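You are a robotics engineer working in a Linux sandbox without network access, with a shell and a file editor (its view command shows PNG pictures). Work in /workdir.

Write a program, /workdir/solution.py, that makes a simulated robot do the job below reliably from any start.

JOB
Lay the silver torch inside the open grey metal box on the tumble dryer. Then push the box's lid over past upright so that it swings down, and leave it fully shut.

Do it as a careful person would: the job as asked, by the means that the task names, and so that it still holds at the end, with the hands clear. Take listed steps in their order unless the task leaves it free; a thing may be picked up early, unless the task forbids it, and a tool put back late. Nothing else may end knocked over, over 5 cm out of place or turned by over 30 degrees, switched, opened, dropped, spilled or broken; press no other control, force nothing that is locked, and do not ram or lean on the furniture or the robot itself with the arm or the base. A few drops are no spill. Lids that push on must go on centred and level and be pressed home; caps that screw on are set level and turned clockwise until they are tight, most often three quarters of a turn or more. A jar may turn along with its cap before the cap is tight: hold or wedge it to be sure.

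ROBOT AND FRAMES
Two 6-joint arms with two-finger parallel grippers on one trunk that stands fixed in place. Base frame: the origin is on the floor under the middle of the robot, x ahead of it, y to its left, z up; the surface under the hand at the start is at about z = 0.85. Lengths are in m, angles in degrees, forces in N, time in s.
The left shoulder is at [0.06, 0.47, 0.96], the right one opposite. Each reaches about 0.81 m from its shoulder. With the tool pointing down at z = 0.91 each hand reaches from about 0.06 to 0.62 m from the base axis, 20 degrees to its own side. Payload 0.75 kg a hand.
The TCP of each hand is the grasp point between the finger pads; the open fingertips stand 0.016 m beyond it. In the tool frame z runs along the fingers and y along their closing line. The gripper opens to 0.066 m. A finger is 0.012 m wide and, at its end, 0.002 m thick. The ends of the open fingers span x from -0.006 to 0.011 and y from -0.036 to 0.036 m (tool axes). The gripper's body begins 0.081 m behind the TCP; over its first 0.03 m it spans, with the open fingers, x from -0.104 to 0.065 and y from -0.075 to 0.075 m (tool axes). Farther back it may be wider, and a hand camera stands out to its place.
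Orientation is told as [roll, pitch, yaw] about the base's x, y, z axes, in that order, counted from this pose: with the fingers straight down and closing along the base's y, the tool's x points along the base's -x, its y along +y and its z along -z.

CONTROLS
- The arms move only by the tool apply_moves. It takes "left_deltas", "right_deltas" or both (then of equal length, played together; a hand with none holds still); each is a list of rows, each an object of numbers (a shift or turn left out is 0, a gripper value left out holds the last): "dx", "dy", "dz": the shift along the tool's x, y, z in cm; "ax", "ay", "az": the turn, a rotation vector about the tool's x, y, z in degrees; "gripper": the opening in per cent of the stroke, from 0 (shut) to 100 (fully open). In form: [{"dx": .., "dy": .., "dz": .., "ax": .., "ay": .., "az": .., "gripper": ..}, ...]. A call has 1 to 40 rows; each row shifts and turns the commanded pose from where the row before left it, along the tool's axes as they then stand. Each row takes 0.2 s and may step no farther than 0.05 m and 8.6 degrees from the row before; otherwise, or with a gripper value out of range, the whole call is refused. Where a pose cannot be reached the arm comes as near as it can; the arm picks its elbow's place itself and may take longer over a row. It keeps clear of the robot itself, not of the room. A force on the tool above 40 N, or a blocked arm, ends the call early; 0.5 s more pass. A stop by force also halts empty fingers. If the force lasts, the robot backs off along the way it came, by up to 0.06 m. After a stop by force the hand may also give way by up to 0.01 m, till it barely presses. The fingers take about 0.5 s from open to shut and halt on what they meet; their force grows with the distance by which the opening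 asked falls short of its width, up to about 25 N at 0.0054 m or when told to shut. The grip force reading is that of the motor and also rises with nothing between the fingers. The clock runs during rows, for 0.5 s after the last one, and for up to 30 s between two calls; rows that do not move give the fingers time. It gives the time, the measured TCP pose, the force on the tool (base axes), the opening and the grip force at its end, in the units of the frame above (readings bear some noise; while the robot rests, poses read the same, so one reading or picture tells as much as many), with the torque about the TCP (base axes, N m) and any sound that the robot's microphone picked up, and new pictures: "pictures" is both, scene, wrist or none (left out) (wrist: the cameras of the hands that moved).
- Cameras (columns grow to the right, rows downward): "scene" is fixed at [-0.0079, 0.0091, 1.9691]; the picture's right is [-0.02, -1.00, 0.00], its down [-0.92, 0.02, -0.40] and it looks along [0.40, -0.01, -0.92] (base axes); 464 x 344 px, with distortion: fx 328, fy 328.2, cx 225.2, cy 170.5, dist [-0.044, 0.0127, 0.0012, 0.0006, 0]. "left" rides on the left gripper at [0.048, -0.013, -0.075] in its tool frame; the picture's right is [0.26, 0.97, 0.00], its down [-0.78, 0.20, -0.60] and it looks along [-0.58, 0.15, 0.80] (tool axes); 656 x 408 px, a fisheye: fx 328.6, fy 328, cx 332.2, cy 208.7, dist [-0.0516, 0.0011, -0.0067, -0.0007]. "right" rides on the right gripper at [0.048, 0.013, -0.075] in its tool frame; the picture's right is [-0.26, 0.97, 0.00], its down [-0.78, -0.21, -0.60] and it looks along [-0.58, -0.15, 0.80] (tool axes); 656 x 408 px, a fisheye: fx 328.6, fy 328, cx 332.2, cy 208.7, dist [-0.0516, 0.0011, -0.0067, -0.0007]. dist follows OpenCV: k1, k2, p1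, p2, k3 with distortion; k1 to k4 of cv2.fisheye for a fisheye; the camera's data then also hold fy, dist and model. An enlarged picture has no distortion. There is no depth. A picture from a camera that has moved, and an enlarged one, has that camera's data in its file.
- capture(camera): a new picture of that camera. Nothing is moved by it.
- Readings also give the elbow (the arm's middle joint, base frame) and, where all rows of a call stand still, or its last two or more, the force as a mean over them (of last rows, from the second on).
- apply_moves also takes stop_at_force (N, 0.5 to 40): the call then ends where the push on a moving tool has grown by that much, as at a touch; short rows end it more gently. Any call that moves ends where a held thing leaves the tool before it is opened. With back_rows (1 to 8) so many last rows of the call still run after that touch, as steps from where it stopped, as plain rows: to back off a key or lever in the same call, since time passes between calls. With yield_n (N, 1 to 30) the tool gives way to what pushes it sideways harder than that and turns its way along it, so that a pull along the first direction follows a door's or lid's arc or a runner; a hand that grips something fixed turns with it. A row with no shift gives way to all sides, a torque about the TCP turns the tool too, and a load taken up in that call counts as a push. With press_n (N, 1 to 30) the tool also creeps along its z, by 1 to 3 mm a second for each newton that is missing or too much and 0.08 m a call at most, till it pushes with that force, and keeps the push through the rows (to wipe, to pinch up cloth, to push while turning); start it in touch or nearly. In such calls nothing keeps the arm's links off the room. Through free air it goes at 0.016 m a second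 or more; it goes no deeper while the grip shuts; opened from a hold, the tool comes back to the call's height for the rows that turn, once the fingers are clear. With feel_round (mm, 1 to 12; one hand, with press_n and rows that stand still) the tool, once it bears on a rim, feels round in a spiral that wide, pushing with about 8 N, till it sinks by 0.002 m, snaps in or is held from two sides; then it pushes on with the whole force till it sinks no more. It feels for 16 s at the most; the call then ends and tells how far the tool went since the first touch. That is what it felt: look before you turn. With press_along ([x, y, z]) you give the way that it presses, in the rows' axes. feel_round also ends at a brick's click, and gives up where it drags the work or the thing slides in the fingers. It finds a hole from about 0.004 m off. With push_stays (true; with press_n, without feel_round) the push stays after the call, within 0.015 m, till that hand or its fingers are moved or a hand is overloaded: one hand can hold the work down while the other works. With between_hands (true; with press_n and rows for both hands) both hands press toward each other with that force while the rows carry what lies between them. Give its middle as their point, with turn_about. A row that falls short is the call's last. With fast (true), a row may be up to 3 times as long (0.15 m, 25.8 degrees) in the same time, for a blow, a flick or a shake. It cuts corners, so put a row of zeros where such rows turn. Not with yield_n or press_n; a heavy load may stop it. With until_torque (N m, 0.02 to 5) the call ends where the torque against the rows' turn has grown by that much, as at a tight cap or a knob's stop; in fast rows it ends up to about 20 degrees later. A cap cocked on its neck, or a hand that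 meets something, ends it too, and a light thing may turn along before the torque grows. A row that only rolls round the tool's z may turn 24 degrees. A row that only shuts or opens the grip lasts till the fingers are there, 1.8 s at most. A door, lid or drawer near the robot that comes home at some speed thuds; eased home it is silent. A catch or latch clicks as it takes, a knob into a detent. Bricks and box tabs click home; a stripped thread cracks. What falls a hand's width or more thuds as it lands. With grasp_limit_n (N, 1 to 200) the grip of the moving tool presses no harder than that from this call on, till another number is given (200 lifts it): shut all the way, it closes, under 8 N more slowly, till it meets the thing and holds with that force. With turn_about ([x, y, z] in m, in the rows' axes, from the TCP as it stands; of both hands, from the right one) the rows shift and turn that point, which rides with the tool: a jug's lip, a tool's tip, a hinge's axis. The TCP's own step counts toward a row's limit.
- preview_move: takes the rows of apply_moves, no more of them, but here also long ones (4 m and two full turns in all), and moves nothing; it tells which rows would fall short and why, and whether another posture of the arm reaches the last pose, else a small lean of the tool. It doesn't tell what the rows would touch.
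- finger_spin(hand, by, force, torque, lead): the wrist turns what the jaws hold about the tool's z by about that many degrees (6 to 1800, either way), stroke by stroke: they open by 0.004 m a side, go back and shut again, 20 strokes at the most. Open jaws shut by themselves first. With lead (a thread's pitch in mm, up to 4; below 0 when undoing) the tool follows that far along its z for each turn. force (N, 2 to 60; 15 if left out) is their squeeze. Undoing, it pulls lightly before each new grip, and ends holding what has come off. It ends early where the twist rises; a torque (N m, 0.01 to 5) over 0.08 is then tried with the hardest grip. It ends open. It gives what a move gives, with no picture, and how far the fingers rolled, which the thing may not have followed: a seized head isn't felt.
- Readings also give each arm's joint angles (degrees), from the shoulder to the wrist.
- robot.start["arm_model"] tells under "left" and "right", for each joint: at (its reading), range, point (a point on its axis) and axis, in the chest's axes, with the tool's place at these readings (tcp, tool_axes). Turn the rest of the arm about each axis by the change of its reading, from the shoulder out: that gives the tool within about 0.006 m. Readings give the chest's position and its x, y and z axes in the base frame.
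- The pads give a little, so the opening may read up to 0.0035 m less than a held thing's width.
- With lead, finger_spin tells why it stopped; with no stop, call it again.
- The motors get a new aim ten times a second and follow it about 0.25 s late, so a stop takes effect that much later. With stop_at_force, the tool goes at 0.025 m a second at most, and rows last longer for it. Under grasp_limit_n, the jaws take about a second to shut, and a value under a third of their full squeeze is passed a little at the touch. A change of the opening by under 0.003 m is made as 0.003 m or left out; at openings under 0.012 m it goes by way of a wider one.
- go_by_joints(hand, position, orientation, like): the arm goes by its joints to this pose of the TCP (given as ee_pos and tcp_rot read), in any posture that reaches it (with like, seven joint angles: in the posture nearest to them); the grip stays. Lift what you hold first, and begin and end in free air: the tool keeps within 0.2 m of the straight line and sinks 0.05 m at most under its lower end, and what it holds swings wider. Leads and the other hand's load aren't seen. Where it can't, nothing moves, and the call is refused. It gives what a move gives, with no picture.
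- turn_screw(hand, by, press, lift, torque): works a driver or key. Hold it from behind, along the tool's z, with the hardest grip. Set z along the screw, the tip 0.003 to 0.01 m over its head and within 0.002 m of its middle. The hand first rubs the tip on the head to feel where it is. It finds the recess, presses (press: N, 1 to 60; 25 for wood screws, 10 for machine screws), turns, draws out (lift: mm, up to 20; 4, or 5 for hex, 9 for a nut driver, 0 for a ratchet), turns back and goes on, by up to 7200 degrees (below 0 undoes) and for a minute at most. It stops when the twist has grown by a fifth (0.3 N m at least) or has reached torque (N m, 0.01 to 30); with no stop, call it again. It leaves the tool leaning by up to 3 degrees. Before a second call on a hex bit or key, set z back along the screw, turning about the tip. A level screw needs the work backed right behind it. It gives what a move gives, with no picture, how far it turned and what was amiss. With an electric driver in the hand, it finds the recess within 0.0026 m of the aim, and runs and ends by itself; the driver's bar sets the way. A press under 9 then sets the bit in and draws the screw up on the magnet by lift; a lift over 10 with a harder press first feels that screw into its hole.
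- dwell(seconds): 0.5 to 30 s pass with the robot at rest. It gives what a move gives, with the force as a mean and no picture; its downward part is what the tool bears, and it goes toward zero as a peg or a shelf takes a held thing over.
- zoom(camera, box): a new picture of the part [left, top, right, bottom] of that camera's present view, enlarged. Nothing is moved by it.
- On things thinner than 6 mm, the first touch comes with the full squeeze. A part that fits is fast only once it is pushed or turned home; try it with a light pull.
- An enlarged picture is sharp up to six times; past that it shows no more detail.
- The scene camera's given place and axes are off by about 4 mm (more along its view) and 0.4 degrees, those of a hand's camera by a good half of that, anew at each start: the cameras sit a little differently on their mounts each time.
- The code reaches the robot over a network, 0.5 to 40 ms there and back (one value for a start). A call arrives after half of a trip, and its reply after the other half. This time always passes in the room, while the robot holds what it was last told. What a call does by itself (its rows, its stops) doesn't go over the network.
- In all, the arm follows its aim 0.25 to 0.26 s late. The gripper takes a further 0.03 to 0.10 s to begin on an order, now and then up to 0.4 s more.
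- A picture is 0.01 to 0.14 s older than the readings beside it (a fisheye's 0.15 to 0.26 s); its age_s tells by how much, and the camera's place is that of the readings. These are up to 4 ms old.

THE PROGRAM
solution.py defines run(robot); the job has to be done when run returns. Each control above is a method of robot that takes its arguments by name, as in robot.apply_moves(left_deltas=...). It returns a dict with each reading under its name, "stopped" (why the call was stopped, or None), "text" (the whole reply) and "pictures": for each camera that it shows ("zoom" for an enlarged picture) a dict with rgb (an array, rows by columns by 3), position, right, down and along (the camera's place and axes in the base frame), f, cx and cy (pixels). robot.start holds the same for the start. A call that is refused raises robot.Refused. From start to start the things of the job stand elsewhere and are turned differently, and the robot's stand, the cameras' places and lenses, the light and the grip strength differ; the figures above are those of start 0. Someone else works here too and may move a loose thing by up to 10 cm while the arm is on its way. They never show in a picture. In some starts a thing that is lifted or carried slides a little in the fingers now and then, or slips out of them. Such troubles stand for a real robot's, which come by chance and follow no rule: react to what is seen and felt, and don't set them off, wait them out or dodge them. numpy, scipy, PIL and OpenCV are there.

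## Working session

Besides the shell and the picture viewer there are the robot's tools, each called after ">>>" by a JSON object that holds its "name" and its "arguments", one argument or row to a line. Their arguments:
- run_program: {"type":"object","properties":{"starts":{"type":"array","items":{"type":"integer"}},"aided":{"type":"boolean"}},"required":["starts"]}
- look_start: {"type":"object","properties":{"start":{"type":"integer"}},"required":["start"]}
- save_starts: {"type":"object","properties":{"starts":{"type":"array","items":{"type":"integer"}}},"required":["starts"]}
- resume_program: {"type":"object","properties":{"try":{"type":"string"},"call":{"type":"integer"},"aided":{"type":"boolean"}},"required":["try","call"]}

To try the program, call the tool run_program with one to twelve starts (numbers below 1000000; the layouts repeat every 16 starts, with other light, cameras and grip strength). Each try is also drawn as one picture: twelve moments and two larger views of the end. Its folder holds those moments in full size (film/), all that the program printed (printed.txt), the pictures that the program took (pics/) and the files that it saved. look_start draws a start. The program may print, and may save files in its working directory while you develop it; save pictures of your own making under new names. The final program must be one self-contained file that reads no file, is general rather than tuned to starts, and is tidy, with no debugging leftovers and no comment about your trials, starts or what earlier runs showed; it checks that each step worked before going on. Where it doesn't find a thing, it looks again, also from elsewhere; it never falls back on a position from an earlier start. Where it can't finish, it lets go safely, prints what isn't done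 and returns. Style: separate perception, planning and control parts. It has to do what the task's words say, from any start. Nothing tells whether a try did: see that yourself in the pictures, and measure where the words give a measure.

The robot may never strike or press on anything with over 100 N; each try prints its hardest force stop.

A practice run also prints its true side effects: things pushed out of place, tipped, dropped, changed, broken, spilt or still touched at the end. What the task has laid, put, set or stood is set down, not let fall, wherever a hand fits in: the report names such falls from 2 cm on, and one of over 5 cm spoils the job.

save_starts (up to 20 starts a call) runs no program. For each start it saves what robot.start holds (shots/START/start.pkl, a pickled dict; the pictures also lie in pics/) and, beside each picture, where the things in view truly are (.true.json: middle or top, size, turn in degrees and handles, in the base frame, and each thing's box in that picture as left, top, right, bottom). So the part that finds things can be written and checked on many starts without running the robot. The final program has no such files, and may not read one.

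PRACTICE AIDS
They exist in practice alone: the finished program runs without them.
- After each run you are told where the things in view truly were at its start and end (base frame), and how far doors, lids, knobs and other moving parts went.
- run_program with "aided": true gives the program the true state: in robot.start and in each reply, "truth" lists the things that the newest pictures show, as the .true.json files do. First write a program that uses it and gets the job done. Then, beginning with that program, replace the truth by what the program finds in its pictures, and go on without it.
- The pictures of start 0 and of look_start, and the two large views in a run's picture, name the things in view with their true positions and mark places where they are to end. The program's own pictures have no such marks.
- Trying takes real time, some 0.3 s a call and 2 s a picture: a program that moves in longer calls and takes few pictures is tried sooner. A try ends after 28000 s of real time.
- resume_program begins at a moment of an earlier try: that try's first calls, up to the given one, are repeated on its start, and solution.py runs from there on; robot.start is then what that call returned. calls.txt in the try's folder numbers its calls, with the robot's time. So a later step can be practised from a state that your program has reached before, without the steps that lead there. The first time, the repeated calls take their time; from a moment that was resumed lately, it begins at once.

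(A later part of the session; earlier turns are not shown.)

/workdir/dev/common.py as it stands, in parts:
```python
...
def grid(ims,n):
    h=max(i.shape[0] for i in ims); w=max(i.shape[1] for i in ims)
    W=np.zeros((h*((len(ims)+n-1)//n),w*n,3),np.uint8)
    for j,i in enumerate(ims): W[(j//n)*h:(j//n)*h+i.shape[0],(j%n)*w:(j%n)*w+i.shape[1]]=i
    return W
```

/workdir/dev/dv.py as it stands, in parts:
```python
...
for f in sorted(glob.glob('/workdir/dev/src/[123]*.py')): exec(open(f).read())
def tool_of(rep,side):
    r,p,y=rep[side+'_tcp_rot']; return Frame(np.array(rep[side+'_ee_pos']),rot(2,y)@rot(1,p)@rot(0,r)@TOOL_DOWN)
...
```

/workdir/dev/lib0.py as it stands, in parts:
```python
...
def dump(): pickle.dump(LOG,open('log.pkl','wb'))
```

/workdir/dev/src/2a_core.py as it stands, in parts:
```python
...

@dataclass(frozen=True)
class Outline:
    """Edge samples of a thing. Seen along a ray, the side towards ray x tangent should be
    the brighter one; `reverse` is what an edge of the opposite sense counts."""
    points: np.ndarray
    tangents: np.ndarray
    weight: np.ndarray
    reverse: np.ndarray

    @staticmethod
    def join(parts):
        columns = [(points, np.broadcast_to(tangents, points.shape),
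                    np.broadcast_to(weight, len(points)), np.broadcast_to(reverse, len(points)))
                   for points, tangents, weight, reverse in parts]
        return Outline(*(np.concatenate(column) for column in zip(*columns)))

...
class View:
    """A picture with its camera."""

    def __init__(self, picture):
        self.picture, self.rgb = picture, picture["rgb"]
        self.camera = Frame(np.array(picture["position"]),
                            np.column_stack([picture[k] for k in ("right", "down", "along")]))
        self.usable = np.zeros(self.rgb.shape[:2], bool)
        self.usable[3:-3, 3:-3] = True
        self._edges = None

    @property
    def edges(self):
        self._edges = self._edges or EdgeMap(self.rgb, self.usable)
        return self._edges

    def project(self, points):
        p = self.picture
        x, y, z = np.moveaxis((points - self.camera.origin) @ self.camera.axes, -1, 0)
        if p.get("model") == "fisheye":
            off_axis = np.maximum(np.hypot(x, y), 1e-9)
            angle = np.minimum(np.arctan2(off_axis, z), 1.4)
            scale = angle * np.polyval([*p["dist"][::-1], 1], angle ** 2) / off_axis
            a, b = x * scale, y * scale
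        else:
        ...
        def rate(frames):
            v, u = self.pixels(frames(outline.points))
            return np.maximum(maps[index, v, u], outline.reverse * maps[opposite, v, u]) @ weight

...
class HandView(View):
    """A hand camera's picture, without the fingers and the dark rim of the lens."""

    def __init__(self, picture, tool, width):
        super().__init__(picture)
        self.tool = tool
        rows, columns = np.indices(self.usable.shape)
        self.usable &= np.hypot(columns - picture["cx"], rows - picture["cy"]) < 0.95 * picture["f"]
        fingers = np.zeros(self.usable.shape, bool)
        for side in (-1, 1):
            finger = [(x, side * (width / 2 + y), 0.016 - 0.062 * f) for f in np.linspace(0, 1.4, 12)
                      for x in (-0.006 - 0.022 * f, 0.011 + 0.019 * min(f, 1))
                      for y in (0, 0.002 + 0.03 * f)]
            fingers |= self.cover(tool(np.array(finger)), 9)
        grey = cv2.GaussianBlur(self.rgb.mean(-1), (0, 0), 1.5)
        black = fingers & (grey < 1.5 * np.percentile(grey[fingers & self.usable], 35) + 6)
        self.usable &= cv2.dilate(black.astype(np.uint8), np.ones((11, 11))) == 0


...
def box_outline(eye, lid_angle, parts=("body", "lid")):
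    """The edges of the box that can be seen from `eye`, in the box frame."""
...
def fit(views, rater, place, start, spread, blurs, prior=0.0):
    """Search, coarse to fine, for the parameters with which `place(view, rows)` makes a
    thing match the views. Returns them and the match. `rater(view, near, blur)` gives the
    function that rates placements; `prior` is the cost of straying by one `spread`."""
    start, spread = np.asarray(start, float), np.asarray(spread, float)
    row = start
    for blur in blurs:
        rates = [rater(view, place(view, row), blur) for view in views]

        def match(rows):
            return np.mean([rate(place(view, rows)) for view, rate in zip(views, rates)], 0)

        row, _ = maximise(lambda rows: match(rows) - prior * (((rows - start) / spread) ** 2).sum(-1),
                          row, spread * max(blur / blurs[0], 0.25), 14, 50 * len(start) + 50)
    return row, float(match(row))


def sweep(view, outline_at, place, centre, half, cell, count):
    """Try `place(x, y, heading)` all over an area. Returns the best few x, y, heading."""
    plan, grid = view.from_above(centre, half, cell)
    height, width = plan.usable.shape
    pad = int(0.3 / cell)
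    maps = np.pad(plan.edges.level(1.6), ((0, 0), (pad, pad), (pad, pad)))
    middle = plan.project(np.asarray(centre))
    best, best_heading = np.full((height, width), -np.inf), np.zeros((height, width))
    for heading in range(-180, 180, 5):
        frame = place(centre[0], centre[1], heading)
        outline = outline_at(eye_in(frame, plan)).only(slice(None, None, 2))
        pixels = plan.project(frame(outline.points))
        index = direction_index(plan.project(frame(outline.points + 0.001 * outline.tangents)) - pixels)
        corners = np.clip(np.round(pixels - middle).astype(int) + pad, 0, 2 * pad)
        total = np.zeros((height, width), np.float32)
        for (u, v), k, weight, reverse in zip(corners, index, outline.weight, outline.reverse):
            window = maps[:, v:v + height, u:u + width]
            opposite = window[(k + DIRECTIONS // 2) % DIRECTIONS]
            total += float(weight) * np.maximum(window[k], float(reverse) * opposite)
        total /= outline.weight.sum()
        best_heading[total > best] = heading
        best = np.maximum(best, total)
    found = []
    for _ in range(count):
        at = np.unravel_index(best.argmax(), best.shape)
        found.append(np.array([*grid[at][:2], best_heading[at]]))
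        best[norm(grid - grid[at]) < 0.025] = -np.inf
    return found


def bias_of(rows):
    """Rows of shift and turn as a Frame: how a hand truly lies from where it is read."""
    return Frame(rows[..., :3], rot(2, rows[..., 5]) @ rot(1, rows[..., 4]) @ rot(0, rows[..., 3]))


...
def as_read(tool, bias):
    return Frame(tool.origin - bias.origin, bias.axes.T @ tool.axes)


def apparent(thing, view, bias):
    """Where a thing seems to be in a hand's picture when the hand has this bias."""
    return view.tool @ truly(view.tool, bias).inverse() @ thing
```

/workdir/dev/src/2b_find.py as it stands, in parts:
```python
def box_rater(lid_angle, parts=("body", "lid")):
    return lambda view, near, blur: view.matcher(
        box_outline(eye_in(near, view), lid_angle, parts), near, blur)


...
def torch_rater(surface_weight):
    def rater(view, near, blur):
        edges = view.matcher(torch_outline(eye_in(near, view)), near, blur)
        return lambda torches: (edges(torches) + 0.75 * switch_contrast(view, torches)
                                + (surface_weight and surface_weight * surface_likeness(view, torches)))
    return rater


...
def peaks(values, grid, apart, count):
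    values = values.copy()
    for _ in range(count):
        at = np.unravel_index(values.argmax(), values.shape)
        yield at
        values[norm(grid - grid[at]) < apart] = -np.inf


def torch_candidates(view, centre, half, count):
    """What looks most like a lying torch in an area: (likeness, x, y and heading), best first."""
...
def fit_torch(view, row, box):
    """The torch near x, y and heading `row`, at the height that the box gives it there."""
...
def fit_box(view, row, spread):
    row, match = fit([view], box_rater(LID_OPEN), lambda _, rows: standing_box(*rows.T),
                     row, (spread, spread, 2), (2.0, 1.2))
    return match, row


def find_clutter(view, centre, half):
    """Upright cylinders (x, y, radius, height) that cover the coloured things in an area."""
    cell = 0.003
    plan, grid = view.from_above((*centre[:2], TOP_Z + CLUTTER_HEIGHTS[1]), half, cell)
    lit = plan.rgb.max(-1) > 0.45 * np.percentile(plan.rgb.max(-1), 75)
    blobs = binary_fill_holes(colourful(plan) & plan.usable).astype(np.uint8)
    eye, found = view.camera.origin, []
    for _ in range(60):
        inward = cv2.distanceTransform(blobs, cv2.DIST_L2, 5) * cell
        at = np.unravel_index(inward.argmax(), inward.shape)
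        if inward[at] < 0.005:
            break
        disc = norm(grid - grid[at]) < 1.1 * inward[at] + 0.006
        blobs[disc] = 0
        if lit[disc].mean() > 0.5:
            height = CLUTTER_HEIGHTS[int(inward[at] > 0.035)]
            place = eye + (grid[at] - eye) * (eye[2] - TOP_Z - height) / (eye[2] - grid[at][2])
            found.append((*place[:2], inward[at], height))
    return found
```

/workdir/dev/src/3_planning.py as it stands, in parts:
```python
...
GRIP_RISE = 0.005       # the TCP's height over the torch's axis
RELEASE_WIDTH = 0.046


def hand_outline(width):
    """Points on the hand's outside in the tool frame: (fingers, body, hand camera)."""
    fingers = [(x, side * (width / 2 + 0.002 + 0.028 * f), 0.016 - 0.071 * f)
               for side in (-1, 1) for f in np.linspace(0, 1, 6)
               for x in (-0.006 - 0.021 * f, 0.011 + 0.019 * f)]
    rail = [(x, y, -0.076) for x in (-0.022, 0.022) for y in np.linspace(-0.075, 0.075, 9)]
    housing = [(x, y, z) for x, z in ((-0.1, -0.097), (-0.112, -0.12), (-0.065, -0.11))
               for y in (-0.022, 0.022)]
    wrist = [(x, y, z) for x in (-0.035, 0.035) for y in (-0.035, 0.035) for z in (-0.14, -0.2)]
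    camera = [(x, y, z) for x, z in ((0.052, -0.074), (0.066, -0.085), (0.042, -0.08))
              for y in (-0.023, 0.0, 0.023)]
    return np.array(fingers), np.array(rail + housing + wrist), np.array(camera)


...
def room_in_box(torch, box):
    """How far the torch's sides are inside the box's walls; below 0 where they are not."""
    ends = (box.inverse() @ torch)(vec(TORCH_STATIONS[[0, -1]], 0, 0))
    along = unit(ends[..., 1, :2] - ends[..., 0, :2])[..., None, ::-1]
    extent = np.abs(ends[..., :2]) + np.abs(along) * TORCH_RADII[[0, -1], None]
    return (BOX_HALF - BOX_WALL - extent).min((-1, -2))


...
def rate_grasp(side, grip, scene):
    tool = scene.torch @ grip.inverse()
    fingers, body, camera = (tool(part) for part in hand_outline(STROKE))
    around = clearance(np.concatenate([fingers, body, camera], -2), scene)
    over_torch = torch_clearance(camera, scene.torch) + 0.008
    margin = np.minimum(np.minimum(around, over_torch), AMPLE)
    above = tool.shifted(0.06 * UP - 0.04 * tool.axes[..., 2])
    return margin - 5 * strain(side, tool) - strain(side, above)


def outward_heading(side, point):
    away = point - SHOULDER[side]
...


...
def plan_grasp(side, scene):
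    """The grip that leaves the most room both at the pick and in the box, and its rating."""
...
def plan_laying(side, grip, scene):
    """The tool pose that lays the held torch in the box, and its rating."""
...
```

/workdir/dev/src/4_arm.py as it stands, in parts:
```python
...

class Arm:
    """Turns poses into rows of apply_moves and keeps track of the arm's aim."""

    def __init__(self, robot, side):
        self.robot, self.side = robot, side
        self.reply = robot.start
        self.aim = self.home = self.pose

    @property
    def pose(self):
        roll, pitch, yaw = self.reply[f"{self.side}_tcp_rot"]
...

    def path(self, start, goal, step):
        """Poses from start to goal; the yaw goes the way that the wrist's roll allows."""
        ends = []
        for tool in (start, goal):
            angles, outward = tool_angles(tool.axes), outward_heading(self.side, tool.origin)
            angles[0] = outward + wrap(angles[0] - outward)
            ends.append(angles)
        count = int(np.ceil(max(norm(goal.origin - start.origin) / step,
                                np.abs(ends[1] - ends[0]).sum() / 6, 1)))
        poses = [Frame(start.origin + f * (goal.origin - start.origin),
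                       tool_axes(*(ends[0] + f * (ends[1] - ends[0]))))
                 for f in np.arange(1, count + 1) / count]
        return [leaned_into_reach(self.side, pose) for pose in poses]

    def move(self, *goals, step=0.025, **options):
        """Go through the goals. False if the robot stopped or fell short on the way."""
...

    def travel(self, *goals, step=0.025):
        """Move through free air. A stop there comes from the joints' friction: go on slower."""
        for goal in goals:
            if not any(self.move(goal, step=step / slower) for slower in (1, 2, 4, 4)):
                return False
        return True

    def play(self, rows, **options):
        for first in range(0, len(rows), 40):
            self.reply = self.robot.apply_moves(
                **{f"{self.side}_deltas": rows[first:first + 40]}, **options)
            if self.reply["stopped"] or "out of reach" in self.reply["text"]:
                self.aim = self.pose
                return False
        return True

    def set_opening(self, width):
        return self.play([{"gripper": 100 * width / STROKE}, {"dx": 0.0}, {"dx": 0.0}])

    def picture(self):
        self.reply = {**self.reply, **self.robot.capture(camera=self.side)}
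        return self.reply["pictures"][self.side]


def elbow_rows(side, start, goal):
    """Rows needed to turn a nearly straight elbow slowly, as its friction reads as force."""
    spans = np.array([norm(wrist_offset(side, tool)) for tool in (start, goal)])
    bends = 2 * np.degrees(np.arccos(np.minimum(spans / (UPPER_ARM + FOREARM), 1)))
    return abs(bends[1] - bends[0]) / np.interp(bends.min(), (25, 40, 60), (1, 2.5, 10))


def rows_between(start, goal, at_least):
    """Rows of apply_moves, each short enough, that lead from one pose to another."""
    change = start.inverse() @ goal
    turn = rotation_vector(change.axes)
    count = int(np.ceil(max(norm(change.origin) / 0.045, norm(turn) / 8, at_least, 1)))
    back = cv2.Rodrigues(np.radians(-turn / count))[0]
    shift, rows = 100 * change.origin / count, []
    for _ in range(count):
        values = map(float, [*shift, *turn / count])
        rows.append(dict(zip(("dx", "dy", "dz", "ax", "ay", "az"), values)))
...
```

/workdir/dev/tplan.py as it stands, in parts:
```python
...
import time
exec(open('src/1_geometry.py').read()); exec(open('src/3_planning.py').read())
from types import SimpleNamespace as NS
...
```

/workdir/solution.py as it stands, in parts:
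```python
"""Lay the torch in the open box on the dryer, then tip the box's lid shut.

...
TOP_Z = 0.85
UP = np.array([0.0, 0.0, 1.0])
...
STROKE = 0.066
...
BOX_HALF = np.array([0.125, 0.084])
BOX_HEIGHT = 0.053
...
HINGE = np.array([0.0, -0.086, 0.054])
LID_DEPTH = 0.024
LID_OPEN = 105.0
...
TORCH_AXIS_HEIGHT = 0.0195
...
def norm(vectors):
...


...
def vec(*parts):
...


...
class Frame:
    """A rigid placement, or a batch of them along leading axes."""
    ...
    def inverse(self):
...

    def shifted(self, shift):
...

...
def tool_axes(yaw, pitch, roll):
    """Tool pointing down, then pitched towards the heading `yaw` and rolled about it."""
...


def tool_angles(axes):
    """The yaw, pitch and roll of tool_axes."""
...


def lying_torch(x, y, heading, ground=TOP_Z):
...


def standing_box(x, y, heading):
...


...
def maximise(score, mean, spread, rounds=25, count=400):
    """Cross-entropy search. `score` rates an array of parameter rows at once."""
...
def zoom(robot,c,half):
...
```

View /tmp/a.png

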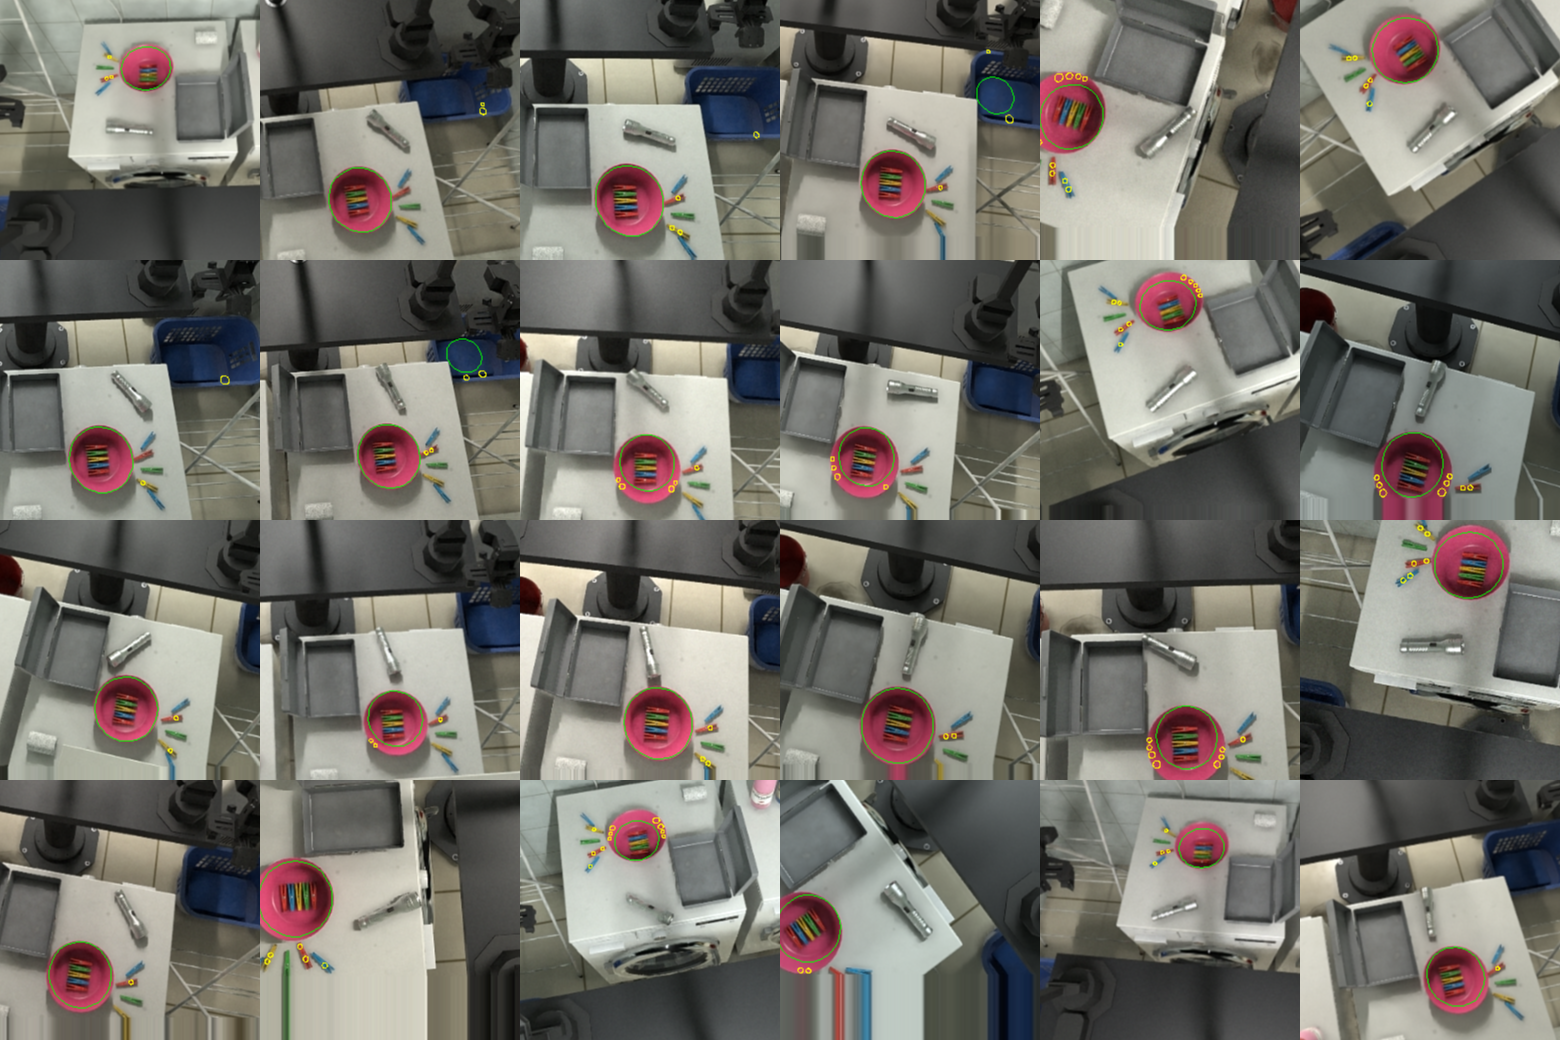

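```bash
cd /workdir/dev && python - <<'EOF'
s=open('src/2a_core.py').read()
s=s.replace('''    def __init__(self, picture):
        self.picture, self.rgb = picture, picture["rgb"]''','''    def __init__(self, picture, name=None):
        self.picture, self.rgb, self.name = picture, picture["rgb"], name''')
s=s.replace('''    def __init__(self, picture, tool, width):
        super().__init__(picture)''','''    def __init__(self, picture, tool, width, name=None):
        super().__init__(picture, name)''')
s=s.replace('''        def match(rows):
            return np.mean([rate(place(view, rows)) for view, rate in zip(views, rates)], 0)

        row, _ = maximise(lambda rows: match(rows) - prior * (((rows - start) / spread) ** 2).sum(-1),
                          row, spread * max(blur / blurs[0], 0.25), 14, 50 * len(start) + 50)
    return row, float(match(row))
''','''        def matches(rows):
            return [rate(place(view, rows)) for view, rate in zip(views, rates)]

        def score(rows):
            return np.mean(matches(rows), 0) - prior * (((rows - start) / spread) ** 2).sum(-1)

        row, _ = maximise(score, row, spread * max(blur / blurs[0], 0.25), 14, 50 * len(start) + 50)
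    return row, float(min(matches(row)))
''')
s=s.replace("Returns them and the match.","Returns them and the worst match.")
a=s.index('    found = []\n    for _ in range(count):'); b=s.index('def bias_of')
s=s[:a]+'''    return [np.array([*grid[at][:2], best_heading[at]]) for at in peaks(best, grid, 0.025, count)]


'''+s[b:]
open('src/2a_core.py','w').write(s)
s=open('src/2b_find.py').read()
s=s.replace('if inward[at] < 0.005','if inward[at] < 0.004')
open('src/2b_find.py','w').write(s)
s=open('src/3_planning.py').read()
s=s.replace('RELEASE_WIDTH = 0.046','PICK_WIDTH = 0.058\nRELEASE_WIDTH = 0.046').replace('hand_outline(STROKE)','hand_outline(PICK_WIDTH)')
s=s.replace('''def hand_outline(''','''@dataclass(frozen=True)
class Scene:
    box: Frame
    torch: Frame
    clutter: list
    lid: float = LID_OPEN


def hand_outline(''')
s+='''def standoff(tool, distance):
    """A pose on the way to `tool`: above it, and back along the fingers."""
    return tool.shifted(distance * (0.6 * UP - 0.45 * tool.axes[:, 2]))


def beside_box(box, place, axes):
    return Frame(box(np.array([place]))[0], axes)


def box_viewpoints(box, laying):
    """Poses, turned as for laying the torch, from which the hand's camera sees into the box."""
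    yaw, pitch, _ = tool_angles(laying.axes)
    return [beside_box(box, place, tool_axes(yaw, pitch, 0))
            for place in ((-0.13, 0.06, 0.16), (-0.08, 0.02, 0.11))]


def lid_stroke(box, height):
    """Poses of the right hand: waiting, behind the open lid, and with it well past upright."""
    axes = tool_axes(box.heading + 65, 45, 0)
    return (beside_box(box, (-0.2, -0.3, 0.25), tool_axes(box.heading + 45, 15, 0)),
            beside_box(box, (-0.06, -0.21, height), axes), beside_box(box, (-0.06, -0.03, height), axes))


def lid_pressing_pose(box):
    """The left hand with its fingertips on the shut lid, near the lock."""
    place = (-0.02, 0.06, HINGE[2] + LID_DEPTH + 0.016)
    return beside_box(box, place, tool_axes(outward_heading("left", box.origin), 15, 0))


'''
open('src/3_planning.py','w').write(s)
EOF
cat > src/2c_cameras.py <<'EOF'
WORK_CENTRE = np.array([0.52, 0.12, TOP_Z])
WORK_HALF = np.array([0.32, 0.48])
BOX_MATCH = 0.22            # least matches that count as having found a thing
TORCH_MATCH = 0.78
HAND_BOX_MATCH = 0.28
HAND_TORCH_MATCH = 0.58
OPEN_LID_MATCH = 0.28
BIAS_SPREAD = (0.008, 0.008, 0.008, 3, 3, 3)


def placing(frame):
    return np.array([*frame.origin[:2], frame.heading])


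def box_middle(row):
    return standing_box(*row)(np.array([[0, -0.04, 0.06]]))[0]


def hand_bias(views, rater, thing, expected):
    """The bias with which a hand's views show the thing where it is, and the match."""
    return fit(views, rater, lambda view, rows: apparent(thing, view, bias_of(rows)),
               expected, BIAS_SPREAD, (14, 7, 3.5, 2), prior=0.003)


class Cameras:
    """Takes pictures and finds things in them; each find is checked in a close-up."""

    def __init__(self, robot):
        self.robot = robot

    def scene(self):
        return View(self.robot.capture(camera="scene")["pictures"]["scene"], "scene")

    def close_up(self, view, centre, radius):
        reach = radius * view.camera.axes[:, :2] @ (4 / 3, 1)
        size = np.array(view.usable.shape[::-1])
        low = np.clip(view.project(centre - reach), 0, size - 24)
        high = np.clip(view.project(centre + reach), low + 24, size)
        reply = self.robot.zoom(camera=view.name, box=[int(value) for value in (*low, *high)])
        return View(reply["pictures"]["zoom"], view.name)

    def find_box(self, view, seen_before=None):
        """The open box, or None."""
        guesses = sweep(view, lambda eye: box_outline(eye, LID_OPEN), standing_box,
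                        WORK_CENTRE + BOX_HEIGHT * UP, WORK_HALF, 0.005, 4)
        guesses += [placing(seen_before)] if seen_before else []
        fits = sorted((fit_box(view, row, 0.01) for row in guesses), key=lambda result: -result[0])
        for _, row in fits[:2]:
            match, row = fit_box(self.close_up(view, box_middle(row), 0.19), row, 0.01)
            note("box", match, row, [round(f[0], 2) for f in fits])
            if match > BOX_MATCH:
                return standing_box(*row)
        return None

    def find_torch(self, view, box, centre=WORK_CENTRE, half=WORK_HALF):
        """The torch, or None."""
        tried = []
        for _, guess in torch_candidates(view, centre, half, 12):
            place = lying_torch(*guess).origin
            if len(tried) == 3 or any(norm(place - other) < 0.04 for other in tried):
                continue
            tried.append(place)
            near = self.close_up(view, place, 0.12)
            fits = [(*fit_torch(near, row, box), likeness)
                    for likeness, row in torch_candidates(near, place, (0.13, 0.13), 8)[:4]]
            match, torch, likeness = max(fits, key=lambda result: result[0], default=(0, None, 0))
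            note("torch", match, likeness, torch and placing(torch))
            if match + 0.3 * likeness > TORCH_MATCH:
                return torch
        return None

    def lid_is_open(self, box):
        view = self.close_up(self.scene(), box_middle(placing(box)), 0.19)
        _, match = fit([view], box_rater(LID_OPEN, ("lid",)), lambda _, rows: standing_box(*rows.T),
                       placing(box), (0.004, 0.004, 0.5), (1.5,))
        note("open lid", match)
        return match > OPEN_LID_MATCH


EOF
python - <<'EOF'
s=open('/workdir/dev/src/4_arm.py').read()
s=s.replace('''class Arm:
''','''CARRY_HEIGHT = 0.11
HELD_WIDTH = (0.022, 0.046)
ATTEMPTS = 6


class Setback(Exception):
    """A step did not work, but may after a fresh look."""


class Failure(Exception):
    """The job cannot be finished."""


class Arm:
''')
s=s.replace('''        self.aim = self.home = self.pose
''','''        self.aim = self.home = self.pose
        self.holding = False
        self.clicks = 0
''')
s=s.replace('''    def path(self''','''    @property
    def lag(self):
        """How far the hand is above its aim."""
        return self.pose.origin[2] - self.aim.origin[2]

    def path(self''')
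a=s.index('    def travel('); b=s.index('def elbow_rows')
s=s[:a]+'''    def travel(self, *goals, step=0.025):
        """Move through free air. The joints' friction can read as a push there: go on slower."""
        for goal in goals:
            if not any(self.move(goal, step=step / slower) for slower in (1, 2, 4)):
                raise Setback(f"the {self.side} arm was held up")

    def play(self, rows, **options):
        for first in range(0, len(rows), 40):
            self.reply = self.robot.apply_moves(
                **{f"{self.side}_deltas": rows[first:first + 40]}, **options)
            lines = self.reply["text"].splitlines()
            self.clicks += any(line.startswith("heard") and "click" in line for line in lines)
            halted = bool(self.reply["stopped"]) or "out of reach" in self.reply["text"]
            if halted:
                self.aim = self.pose
            if self.holding and not HELD_WIDTH[0] < self.width < HELD_WIDTH[1]:
                self.holding = False
                raise Setback("the torch is not between the fingers")
            if halted:
                return False
        return True

    def set_opening(self, width):
        self.holding = False
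        self.play([{"gripper": 100 * width / STROKE}, {"dx": 0.0}, {"dx": 0.0}])

    def grip(self):
        self.set_opening(0)
        self.holding = True
        self.play([{"dx": 0.0}])

    def view(self):
        picture = self.robot.capture(camera=self.side)["pictures"][self.side]
        return HandView(picture, self.pose, self.width, self.side)

    def rise(self):
        """Straight up, until the hand and what it holds pass over everything but the lid."""
        gap = TOP_Z + TORCH_AXIS_HEIGHT + CARRY_HEIGHT - self.aim.origin[2]
        if gap > 0.005:
            self.travel(self.aim.shifted(gap * UP), step=0.015)

    def park(self):
        if self.aim is not self.home:
            self.rise()
            self.travel(self.home)
            self.aim = self.home


'''+s[b:]
open('/workdir/dev/src/4_arm.py','w').write(s)
EOF
cat > src/5_job.py <<'EOF'
class Job:
    def __init__(self, robot):
        self.cameras = Cameras(robot)
        self.left, self.right = Arm(robot, "left"), Arm(robot, "right")
        self.pick_pose = None
        self.undone = ["the torch is not laid in the box", "the lid is not shut"]

    def do(self):
        box = self.put_torch_in_box()
        self.undone.pop(0)
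        self.shut_lid(box)
        self.undone.pop(0)

    # Looking

    def outlooks(self):
        """The scene picture, then enlarged parts of it, then views from the left hand."""
        whole = self.cameras.scene()
        yield whole
        for corner in ((-1, 1), (-1, -1), (1, 1), (1, -1)):
            yield self.cameras.close_up(whole, WORK_CENTRE + vec(*(WORK_HALF * corner / 2.5), 0), 0.24)
        self.left.rise()
        for place, yaw in (((0.3, 0.33), -10), ((0.3, 0.12), -30), ((0.42, 0.3), -70)):
            self.left.travel(Frame(vec(*place, TOP_Z + 0.26), tool_axes(yaw, 0, 0)))
            yield self.left.view()
            yield self.cameras.scene()

    def search(self, name, find, *known):
        for view in self.outlooks():
            found = find(view, *known)
            if found:
                return found
        raise Failure(f"no {name} is to be seen")

    def survey(self):
        box = self.search("open box", self.cameras.find_box)
        torch = self.search("torch", self.cameras.find_torch, box)
        clutter = [thing for thing in find_clutter(self.cameras.scene(), WORK_CENTRE, WORK_HALF)
                   if norm(thing[:2] - torch.origin[:2]) < thing[2] + (0.2 if thing[3] > 0.05 else 0.08)]
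        return Scene(box, torch, clutter)

    def box_now(self, box):
        """The box as it stands now, and whether it has been moved."""
        found = self.search("open box", self.cameras.find_box, box)
        corners = vec(*np.array([BOX_HALF, -BOX_HALF]).T, 0)
        return found, norm(found(corners) - box(corners)).max() > 0.009

    # The torch

    def put_torch_in_box(self):
        """Returns the box once the torch is seen to lie in it."""
        for attempts_left in range(ATTEMPTS, -1, -1):
            scene = self.survey()
            if room_in_box(scene.torch, scene.box) > -0.006:
                self.left.park()
                return scene.box
            if attempts_left:
                try:
                    self.move_torch(scene)
                except Setback as setback:
                    print(f"Looking again, as {setback}.")
                self.free_left_hand()
        raise Failure("no attempt got the torch into the box")

    def move_torch(self, scene):
        grip, rating = plan_grasp("left", scene)
        laying, rating2 = plan_laying("left", grip, scene)
        note("plan", rating, rating2, tool_angles((scene.torch @ grip.inverse()).axes), tool_angles(laying.axes))
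        if rating < -0.06:
            raise Failure("the hand has no way to take the torch and lay it in the box")
        bias = self.measure_bias(scene.box, laying)
        self.pick(scene, grip, bias)
        self.lay(scene, grip, bias_of(bias))

    def measure_bias(self, box, laying):
        """Compare the box in the hand's camera with the box in the scene camera."""
        views = []
        for pose in box_viewpoints(box, laying):
            self.left.travel(pose)
            views.append(self.left.view())
        bias, match = hand_bias(views, box_rater(LID_OPEN), box, np.zeros(6))
        note("bias", match, bias * (1000, 1000, 1000, 1, 1, 1))
        self.left.travel(self.left.aim.shifted(0.06 * UP))
        if match < HAND_BOX_MATCH:
            raise Setback("the hand's camera does not show the box where it was")
        return bias

    def pick(self, scene, grip, box_bias):
        arm, grasp = self.left, scene.torch @ grip.inverse()
        expected = bias = box_bias * (1, 1, 1, 0, 0, 0)
        arm.travel(standoff(as_read(grasp, bias_of(bias)), 0.17))
        if self.box_now(scene.box)[1]:
            raise Setback("the box has been moved")
        views = []
        for distance in (0.09, 0.045):
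            arm.travel(standoff(as_read(grasp, bias_of(bias)), distance))
            views.append(arm.view())
            bias, match = hand_bias(views, torch_rater(0), scene.torch, expected)
            note("look", match, bias * (1000, 1000, 1000, 1, 1, 1))
            if match < HAND_TORCH_MATCH:
                raise Setback("the hand's camera does not show the torch where it was")
        self.pick_pose = goal = as_read(grasp, bias_of(bias))
        arm.set_opening(PICK_WIDTH)
        arm.travel(goal.shifted(max(-arm.lag, 0) * UP), step=0.012)
        for _ in range(2):
            too_high = arm.pose.origin[2] - goal.origin[2]
            if too_high > 0.002:
                arm.travel(arm.aim.shifted(-min(too_high, 0.008) * UP))
        note("grasp", 1000 * (arm.pose.origin - goal.origin), 1000 * arm.lag)
        if arm.pose.origin[2] - goal.origin[2] > 0.008:
            raise Setback("the fingers did not get down beside the torch")
        arm.grip()
        note("width", arm.width)
        arm.rise()

    def lay(self, scene, grip, bias):
        for _ in range(4):
            laying, rating = plan_laying("left", grip, scene)
            if rating < -0.03:
                break
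            goal = as_read(laying, bias)
            self.left.travel(goal.shifted(CARRY_HEIGHT * UP))
            box, moved = self.box_now(scene.box)
            if moved:
                scene = replace(scene, box=box)
            elif self.set_down(goal):
                return
        raise Setback("the torch could not be lowered into the box")

    def set_down(self, goal):
        """Lower the torch until it is borne, and let go. False if it meets something too soon."""
        arm = self.left
        arm.travel(goal.shifted(CARRY_HEIGHT * UP))
        for height in (0.06, 0.04, 0.025, *np.arange(0.015, -0.03, -0.005)):
            arm.travel(goal.shifted(height * UP), step=0.01)
            note("down", 1000 * height, 1000 * arm.lag, arm.width)
            if arm.lag > 0.006:
                break
        if arm.pose.origin[2] - goal.origin[2] > 0.022:
            arm.rise()
            return False
        arm.set_opening(RELEASE_WIDTH)
        arm.rise()
        return True

    def free_left_hand(self):
        """Put back what the hand still holds, and take the hand out of the way."""
        arm = self.left
        if arm.holding:
            arm.rise()
            if not self.set_down(self.pick_pose):
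                raise Failure("the torch cannot be set down")
        if arm.width < HELD_WIDTH[0]:
            arm.set_opening(RELEASE_WIDTH)
        arm.park()
        arm.set_opening(STROKE)

    # The lid

    def shut_lid(self, box):
        arm = self.right
        arm.set_opening(0)
        for height in (0.195, 0.18, 0.165):
            waiting, behind, over = lid_stroke(box, height)
            arm.travel(waiting)
            box, moved = self.box_now(box)
            if moved:
                waiting, behind, over = lid_stroke(box, height)
            arm.clicks = 0
            arm.travel(behind)
            arm.move(over, step=0.012)
            arm.travel(arm.aim.shifted(0.04 * UP), waiting.shifted(0.02 * UP))
            arm.park()
            if not self.cameras.lid_is_open(box):
                break
        else:
            raise Failure("the lid stayed open")
        if not arm.clicks:
            self.press_lid(box)

    def press_lid(self, box):
        raise Failure("no click")


def run(robot):
    job = Job(robot)
    try:
        job.do()
    except (Setback, Failure, robot.Refused) as problem:
        print(f"Stopped, as {problem}.")
        print("Not done:", "; ".join(job.undone))
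EOF
cat > devlog.py <<'EOF'

import pickle as _pk
_state = {}
def _fmt(a):
    if isinstance(a, float): return '%.3g' % a
    if isinstance(a, np.ndarray): return '[' + ' '.join('%.3f' % x if abs(x) < 1 and np.abs(a[:2]).max() < 1 else '%.1f' % x for x in a) + ']'
    return str(a)
def note(*a):
    s = _state['spy']; print('%3d' % (len(s.log) - 1), *map(_fmt, a))
class _Spy:
    def __init__(s, r):
        s._r = r; s.start = r.start; s.Refused = r.Refused; s.log = [('start', {}, r.start, {})]; s.notes = {}; s.seen = {}
        s.watch(r.start)
    def watch(s, rep):
        for x in rep.get('truth', []):
            key = x.get('centre') or x.get('top')
            if x['name'] in ('torch', 'cash box') and key:
                now = np.array([*key, x.get('yaw', 0), x.get('tilt', 0)], float)
                old = s.seen.get(x['name'])
                if old is None or np.abs((now - old) * (1000, 1000, 1000, 1, 1)).max() > 2:
                    print('      TRUE', len(s.log) - 1, x['name'], now.tolist()); s.seen[x['name']] = now
    def __getattr__(s, n):
        f = getattr(s._r, n)
        def g(**k):
            import sys
            fr = sys._getframe(1); chain = []
            while fr and len(chain) < 5: chain.append(fr.f_code.co_name); fr = fr.f_back
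            rep = f(**k); s.log.append((n, k, rep, {'tag': '<'.join(chain)}))
            extra = [l for l in rep['text'].split('\n') if not l.startswith(('stops so far', 'stopped in', 'time', 'left_', 'right_', 'chest', 'right joints', 'left joints'))]
            if n == 'apply_moves' and (extra or rep['stopped']): print('   !', len(s.log) - 1, rep.get('time'), rep['stopped'], extra, chain[1:])
            s.watch(rep)
            return rep
        return g
_run = run
_print = print
_out = open("out.txt", "w")
def print(*a): _print(*a, file=_out, flush=True)
def run(robot):
    spy = _state['spy'] = _Spy(robot)
    try: _run(spy)
    finally: _pk.dump(spy.log, open('log.pkl', 'wb'))
EOF
cat > build.sh <<'EOF'
cd /workdir/dev; cat src/*.py $1 devlog.py > ../solution.py; python -m pyflakes ../solution.py 2>/dev/null || python -m py_compile ../solution.py
EOF
sed -i 's/^def tool_of/def note(*a): pass\ndef tool_of/' dv.py; bash build.sh
```

```text
(no output)
```

>>> {"name": "run_program", "arguments": {
  "starts": [200,203],
  "aided": true
}}

```text
start 200: the program ran to its end; ended at 174 s after 77 calls; force stops 4, the hardest at 40 N; side effects: none; picture: runs/008_start200/film.png
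truly, at the start (base frame, m): torch middle [0.396, 0.131, 0.872], turned -129.0 degrees; cash box top [0.495, -0.059, 0.854], turned 180.0 degrees; cash box lid middle [0.495, -0.189, 0.984], turned to 105.0 degrees (shut 0.0, open 105.0); washing machine program dial middle [0.346, -0.545, 0.776], turned to -0.0 degrees (shut 0.0, open 315.0); pink towel middle [0.438, 0.845, 1.173], its own corners [[0.458, 0.708, 1.055], [0.45, 0.962, 1.061], [0.433, 0.972, 1.056], [0.426, 0.723, 1.061]], 14% lying open; washing machine soap drawer middle [0.437, -0.364, 0.77], slid to 0.0 (shut 0.0, open 0.2); tumble dryer water tank middle [0.408, 0.298, 0.768], slid to 0.0 (shut 0.0, open 0.2)
truly, at the end (base frame, m): torch middle [0.482, -0.073, 0.876], turned 145.0 degrees; cash box lid middle [0.495, -0.057, 0.926], turned to -0.0 degrees (shut 0.0, open 105.0); washing machine program dial middle [0.346, -0.545, 0.776], turned to -0.0 degrees (shut 0.0, open 315.0); pink towel middle [0.438, 0.845, 1.173], its own corners [[0.458, 0.708, 1.055], [0.45, 0.962, 1.061], [0.433, 0.972, 1.056], [0.426, 0.723, 1.061]], 14% lying open; washing machine soap drawer middle [0.437, -0.364, 0.77], slid to 0.0 (shut 0.0, open 0.2); tumble dryer water tank middle [0.408, 0.298, 0.768], slid to 0.0 (shut 0.0, open 0.2)
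truly, parts that move: cash box lid turns from 0 (shut) to 105 (open) degrees: 105 at the start, -0 to 105 on the way, -0 at the end; washing machine program dial turns from 0 (shut) to 315 (open) degrees: -0 at the start, -0 to -0 on the way, -0 at the end; washing machine soap drawer slides from 0 (shut) to 200 (open) mm: 0 at the start, 0 to 0 on the way, 0 at the end; tumble dryer water tank slides from 0 (shut) to 200 (open) mm: 0 at the start, 0 to 0 on the way, 0 at the end; tumble dryer power button slides from 0 (shut) to 2 (open) mm: -0 at the start, -0 to -0 on the way, -0 at the end; tumble dryer program dial turns from 0 (shut) to 315 (open) degrees: -0 at the start, -0 to -0 on the way, -0 at the end; tumble dryer start button slides from 0 (shut) to 2 (open) mm: -0 at the start, -0 to -0 on the way, -0 at the end; peg jaw turns from 0 (shut) to 14 (open) degrees: -0 at the start, -0 to -0 on the way, -0 at the end

start 203: the program ran to its end; ended at 118 s after 58 calls; force stops 1, the hardest at 40 N; side effects: none; picture: runs/008_start203/film.png
truly, at the start (base frame, m): torch middle [0.469, 0.108, 0.872], turned 174.0 degrees; cash box top [0.545, -0.059, 0.854], turned 180.0 degrees; cash box lid middle [0.545, -0.189, 0.984], turned to 105.0 degrees (shut 0.0, open 105.0); washing machine program dial middle [0.396, -0.545, 0.776], turned to -0.0 degrees (shut 0.0, open 315.0); pink towel middle [0.488, 0.845, 1.173], its own corners [[0.508, 0.708, 1.055], [0.5, 0.962, 1.061], [0.483, 0.972, 1.056], [0.476, 0.723, 1.061]], 14% lying open; washing machine soap drawer middle [0.487, -0.364, 0.77], slid to 0.0 (shut 0.0, open 0.2)
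truly, at the end (base frame, m): torch middle [0.545, -0.07, 0.876], turned 147.0 degrees; cash box lid middle [0.545, -0.057, 0.926], turned to -0.0 degrees (shut 0.0, open 105.0); washing machine program dial middle [0.396, -0.545, 0.776], turned to -0.0 degrees (shut 0.0, open 315.0); washing machine soap drawer middle [0.487, -0.364, 0.77], slid to 0.0 (shut 0.0, open 0.2)
truly, parts that move: cash box lid turns from 0 (shut) to 105 (open) degrees: 105 at the start, -0 to 105 on the way, -0 at the end; washing machine program dial turns from 0 (shut) to 315 (open) degrees: -0 at the start, -0 to -0 on the way, -0 at the end; washing machine soap drawer slides from 0 (shut) to 200 (open) mm: 0 at the start, 0 to 0 on the way, 0 at the end; tumble dryer power button slides from 0 (shut) to 2 (open) mm: -0 at the start, -0 to -0 on the way, -0 at the end; tumble dryer program dial turns from 0 (shut) to 315 (open) degrees: -0 at the start, -0 to -0 on the way, -0 at the end; tumble dryer start button slides from 0 (shut) to 2 (open) mm: -0 at the start, -0 to -0 on the way, -0 at the end; peg jaw turns from 0 (shut) to 14 (open) degrees: -0 at the start, -0 to -0 on the way, -0 at the end; peg jaw turns from 0 (shut) to 14 (open) degrees: -0 at the start, -0 to -0 on the way, -0 at the end
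```

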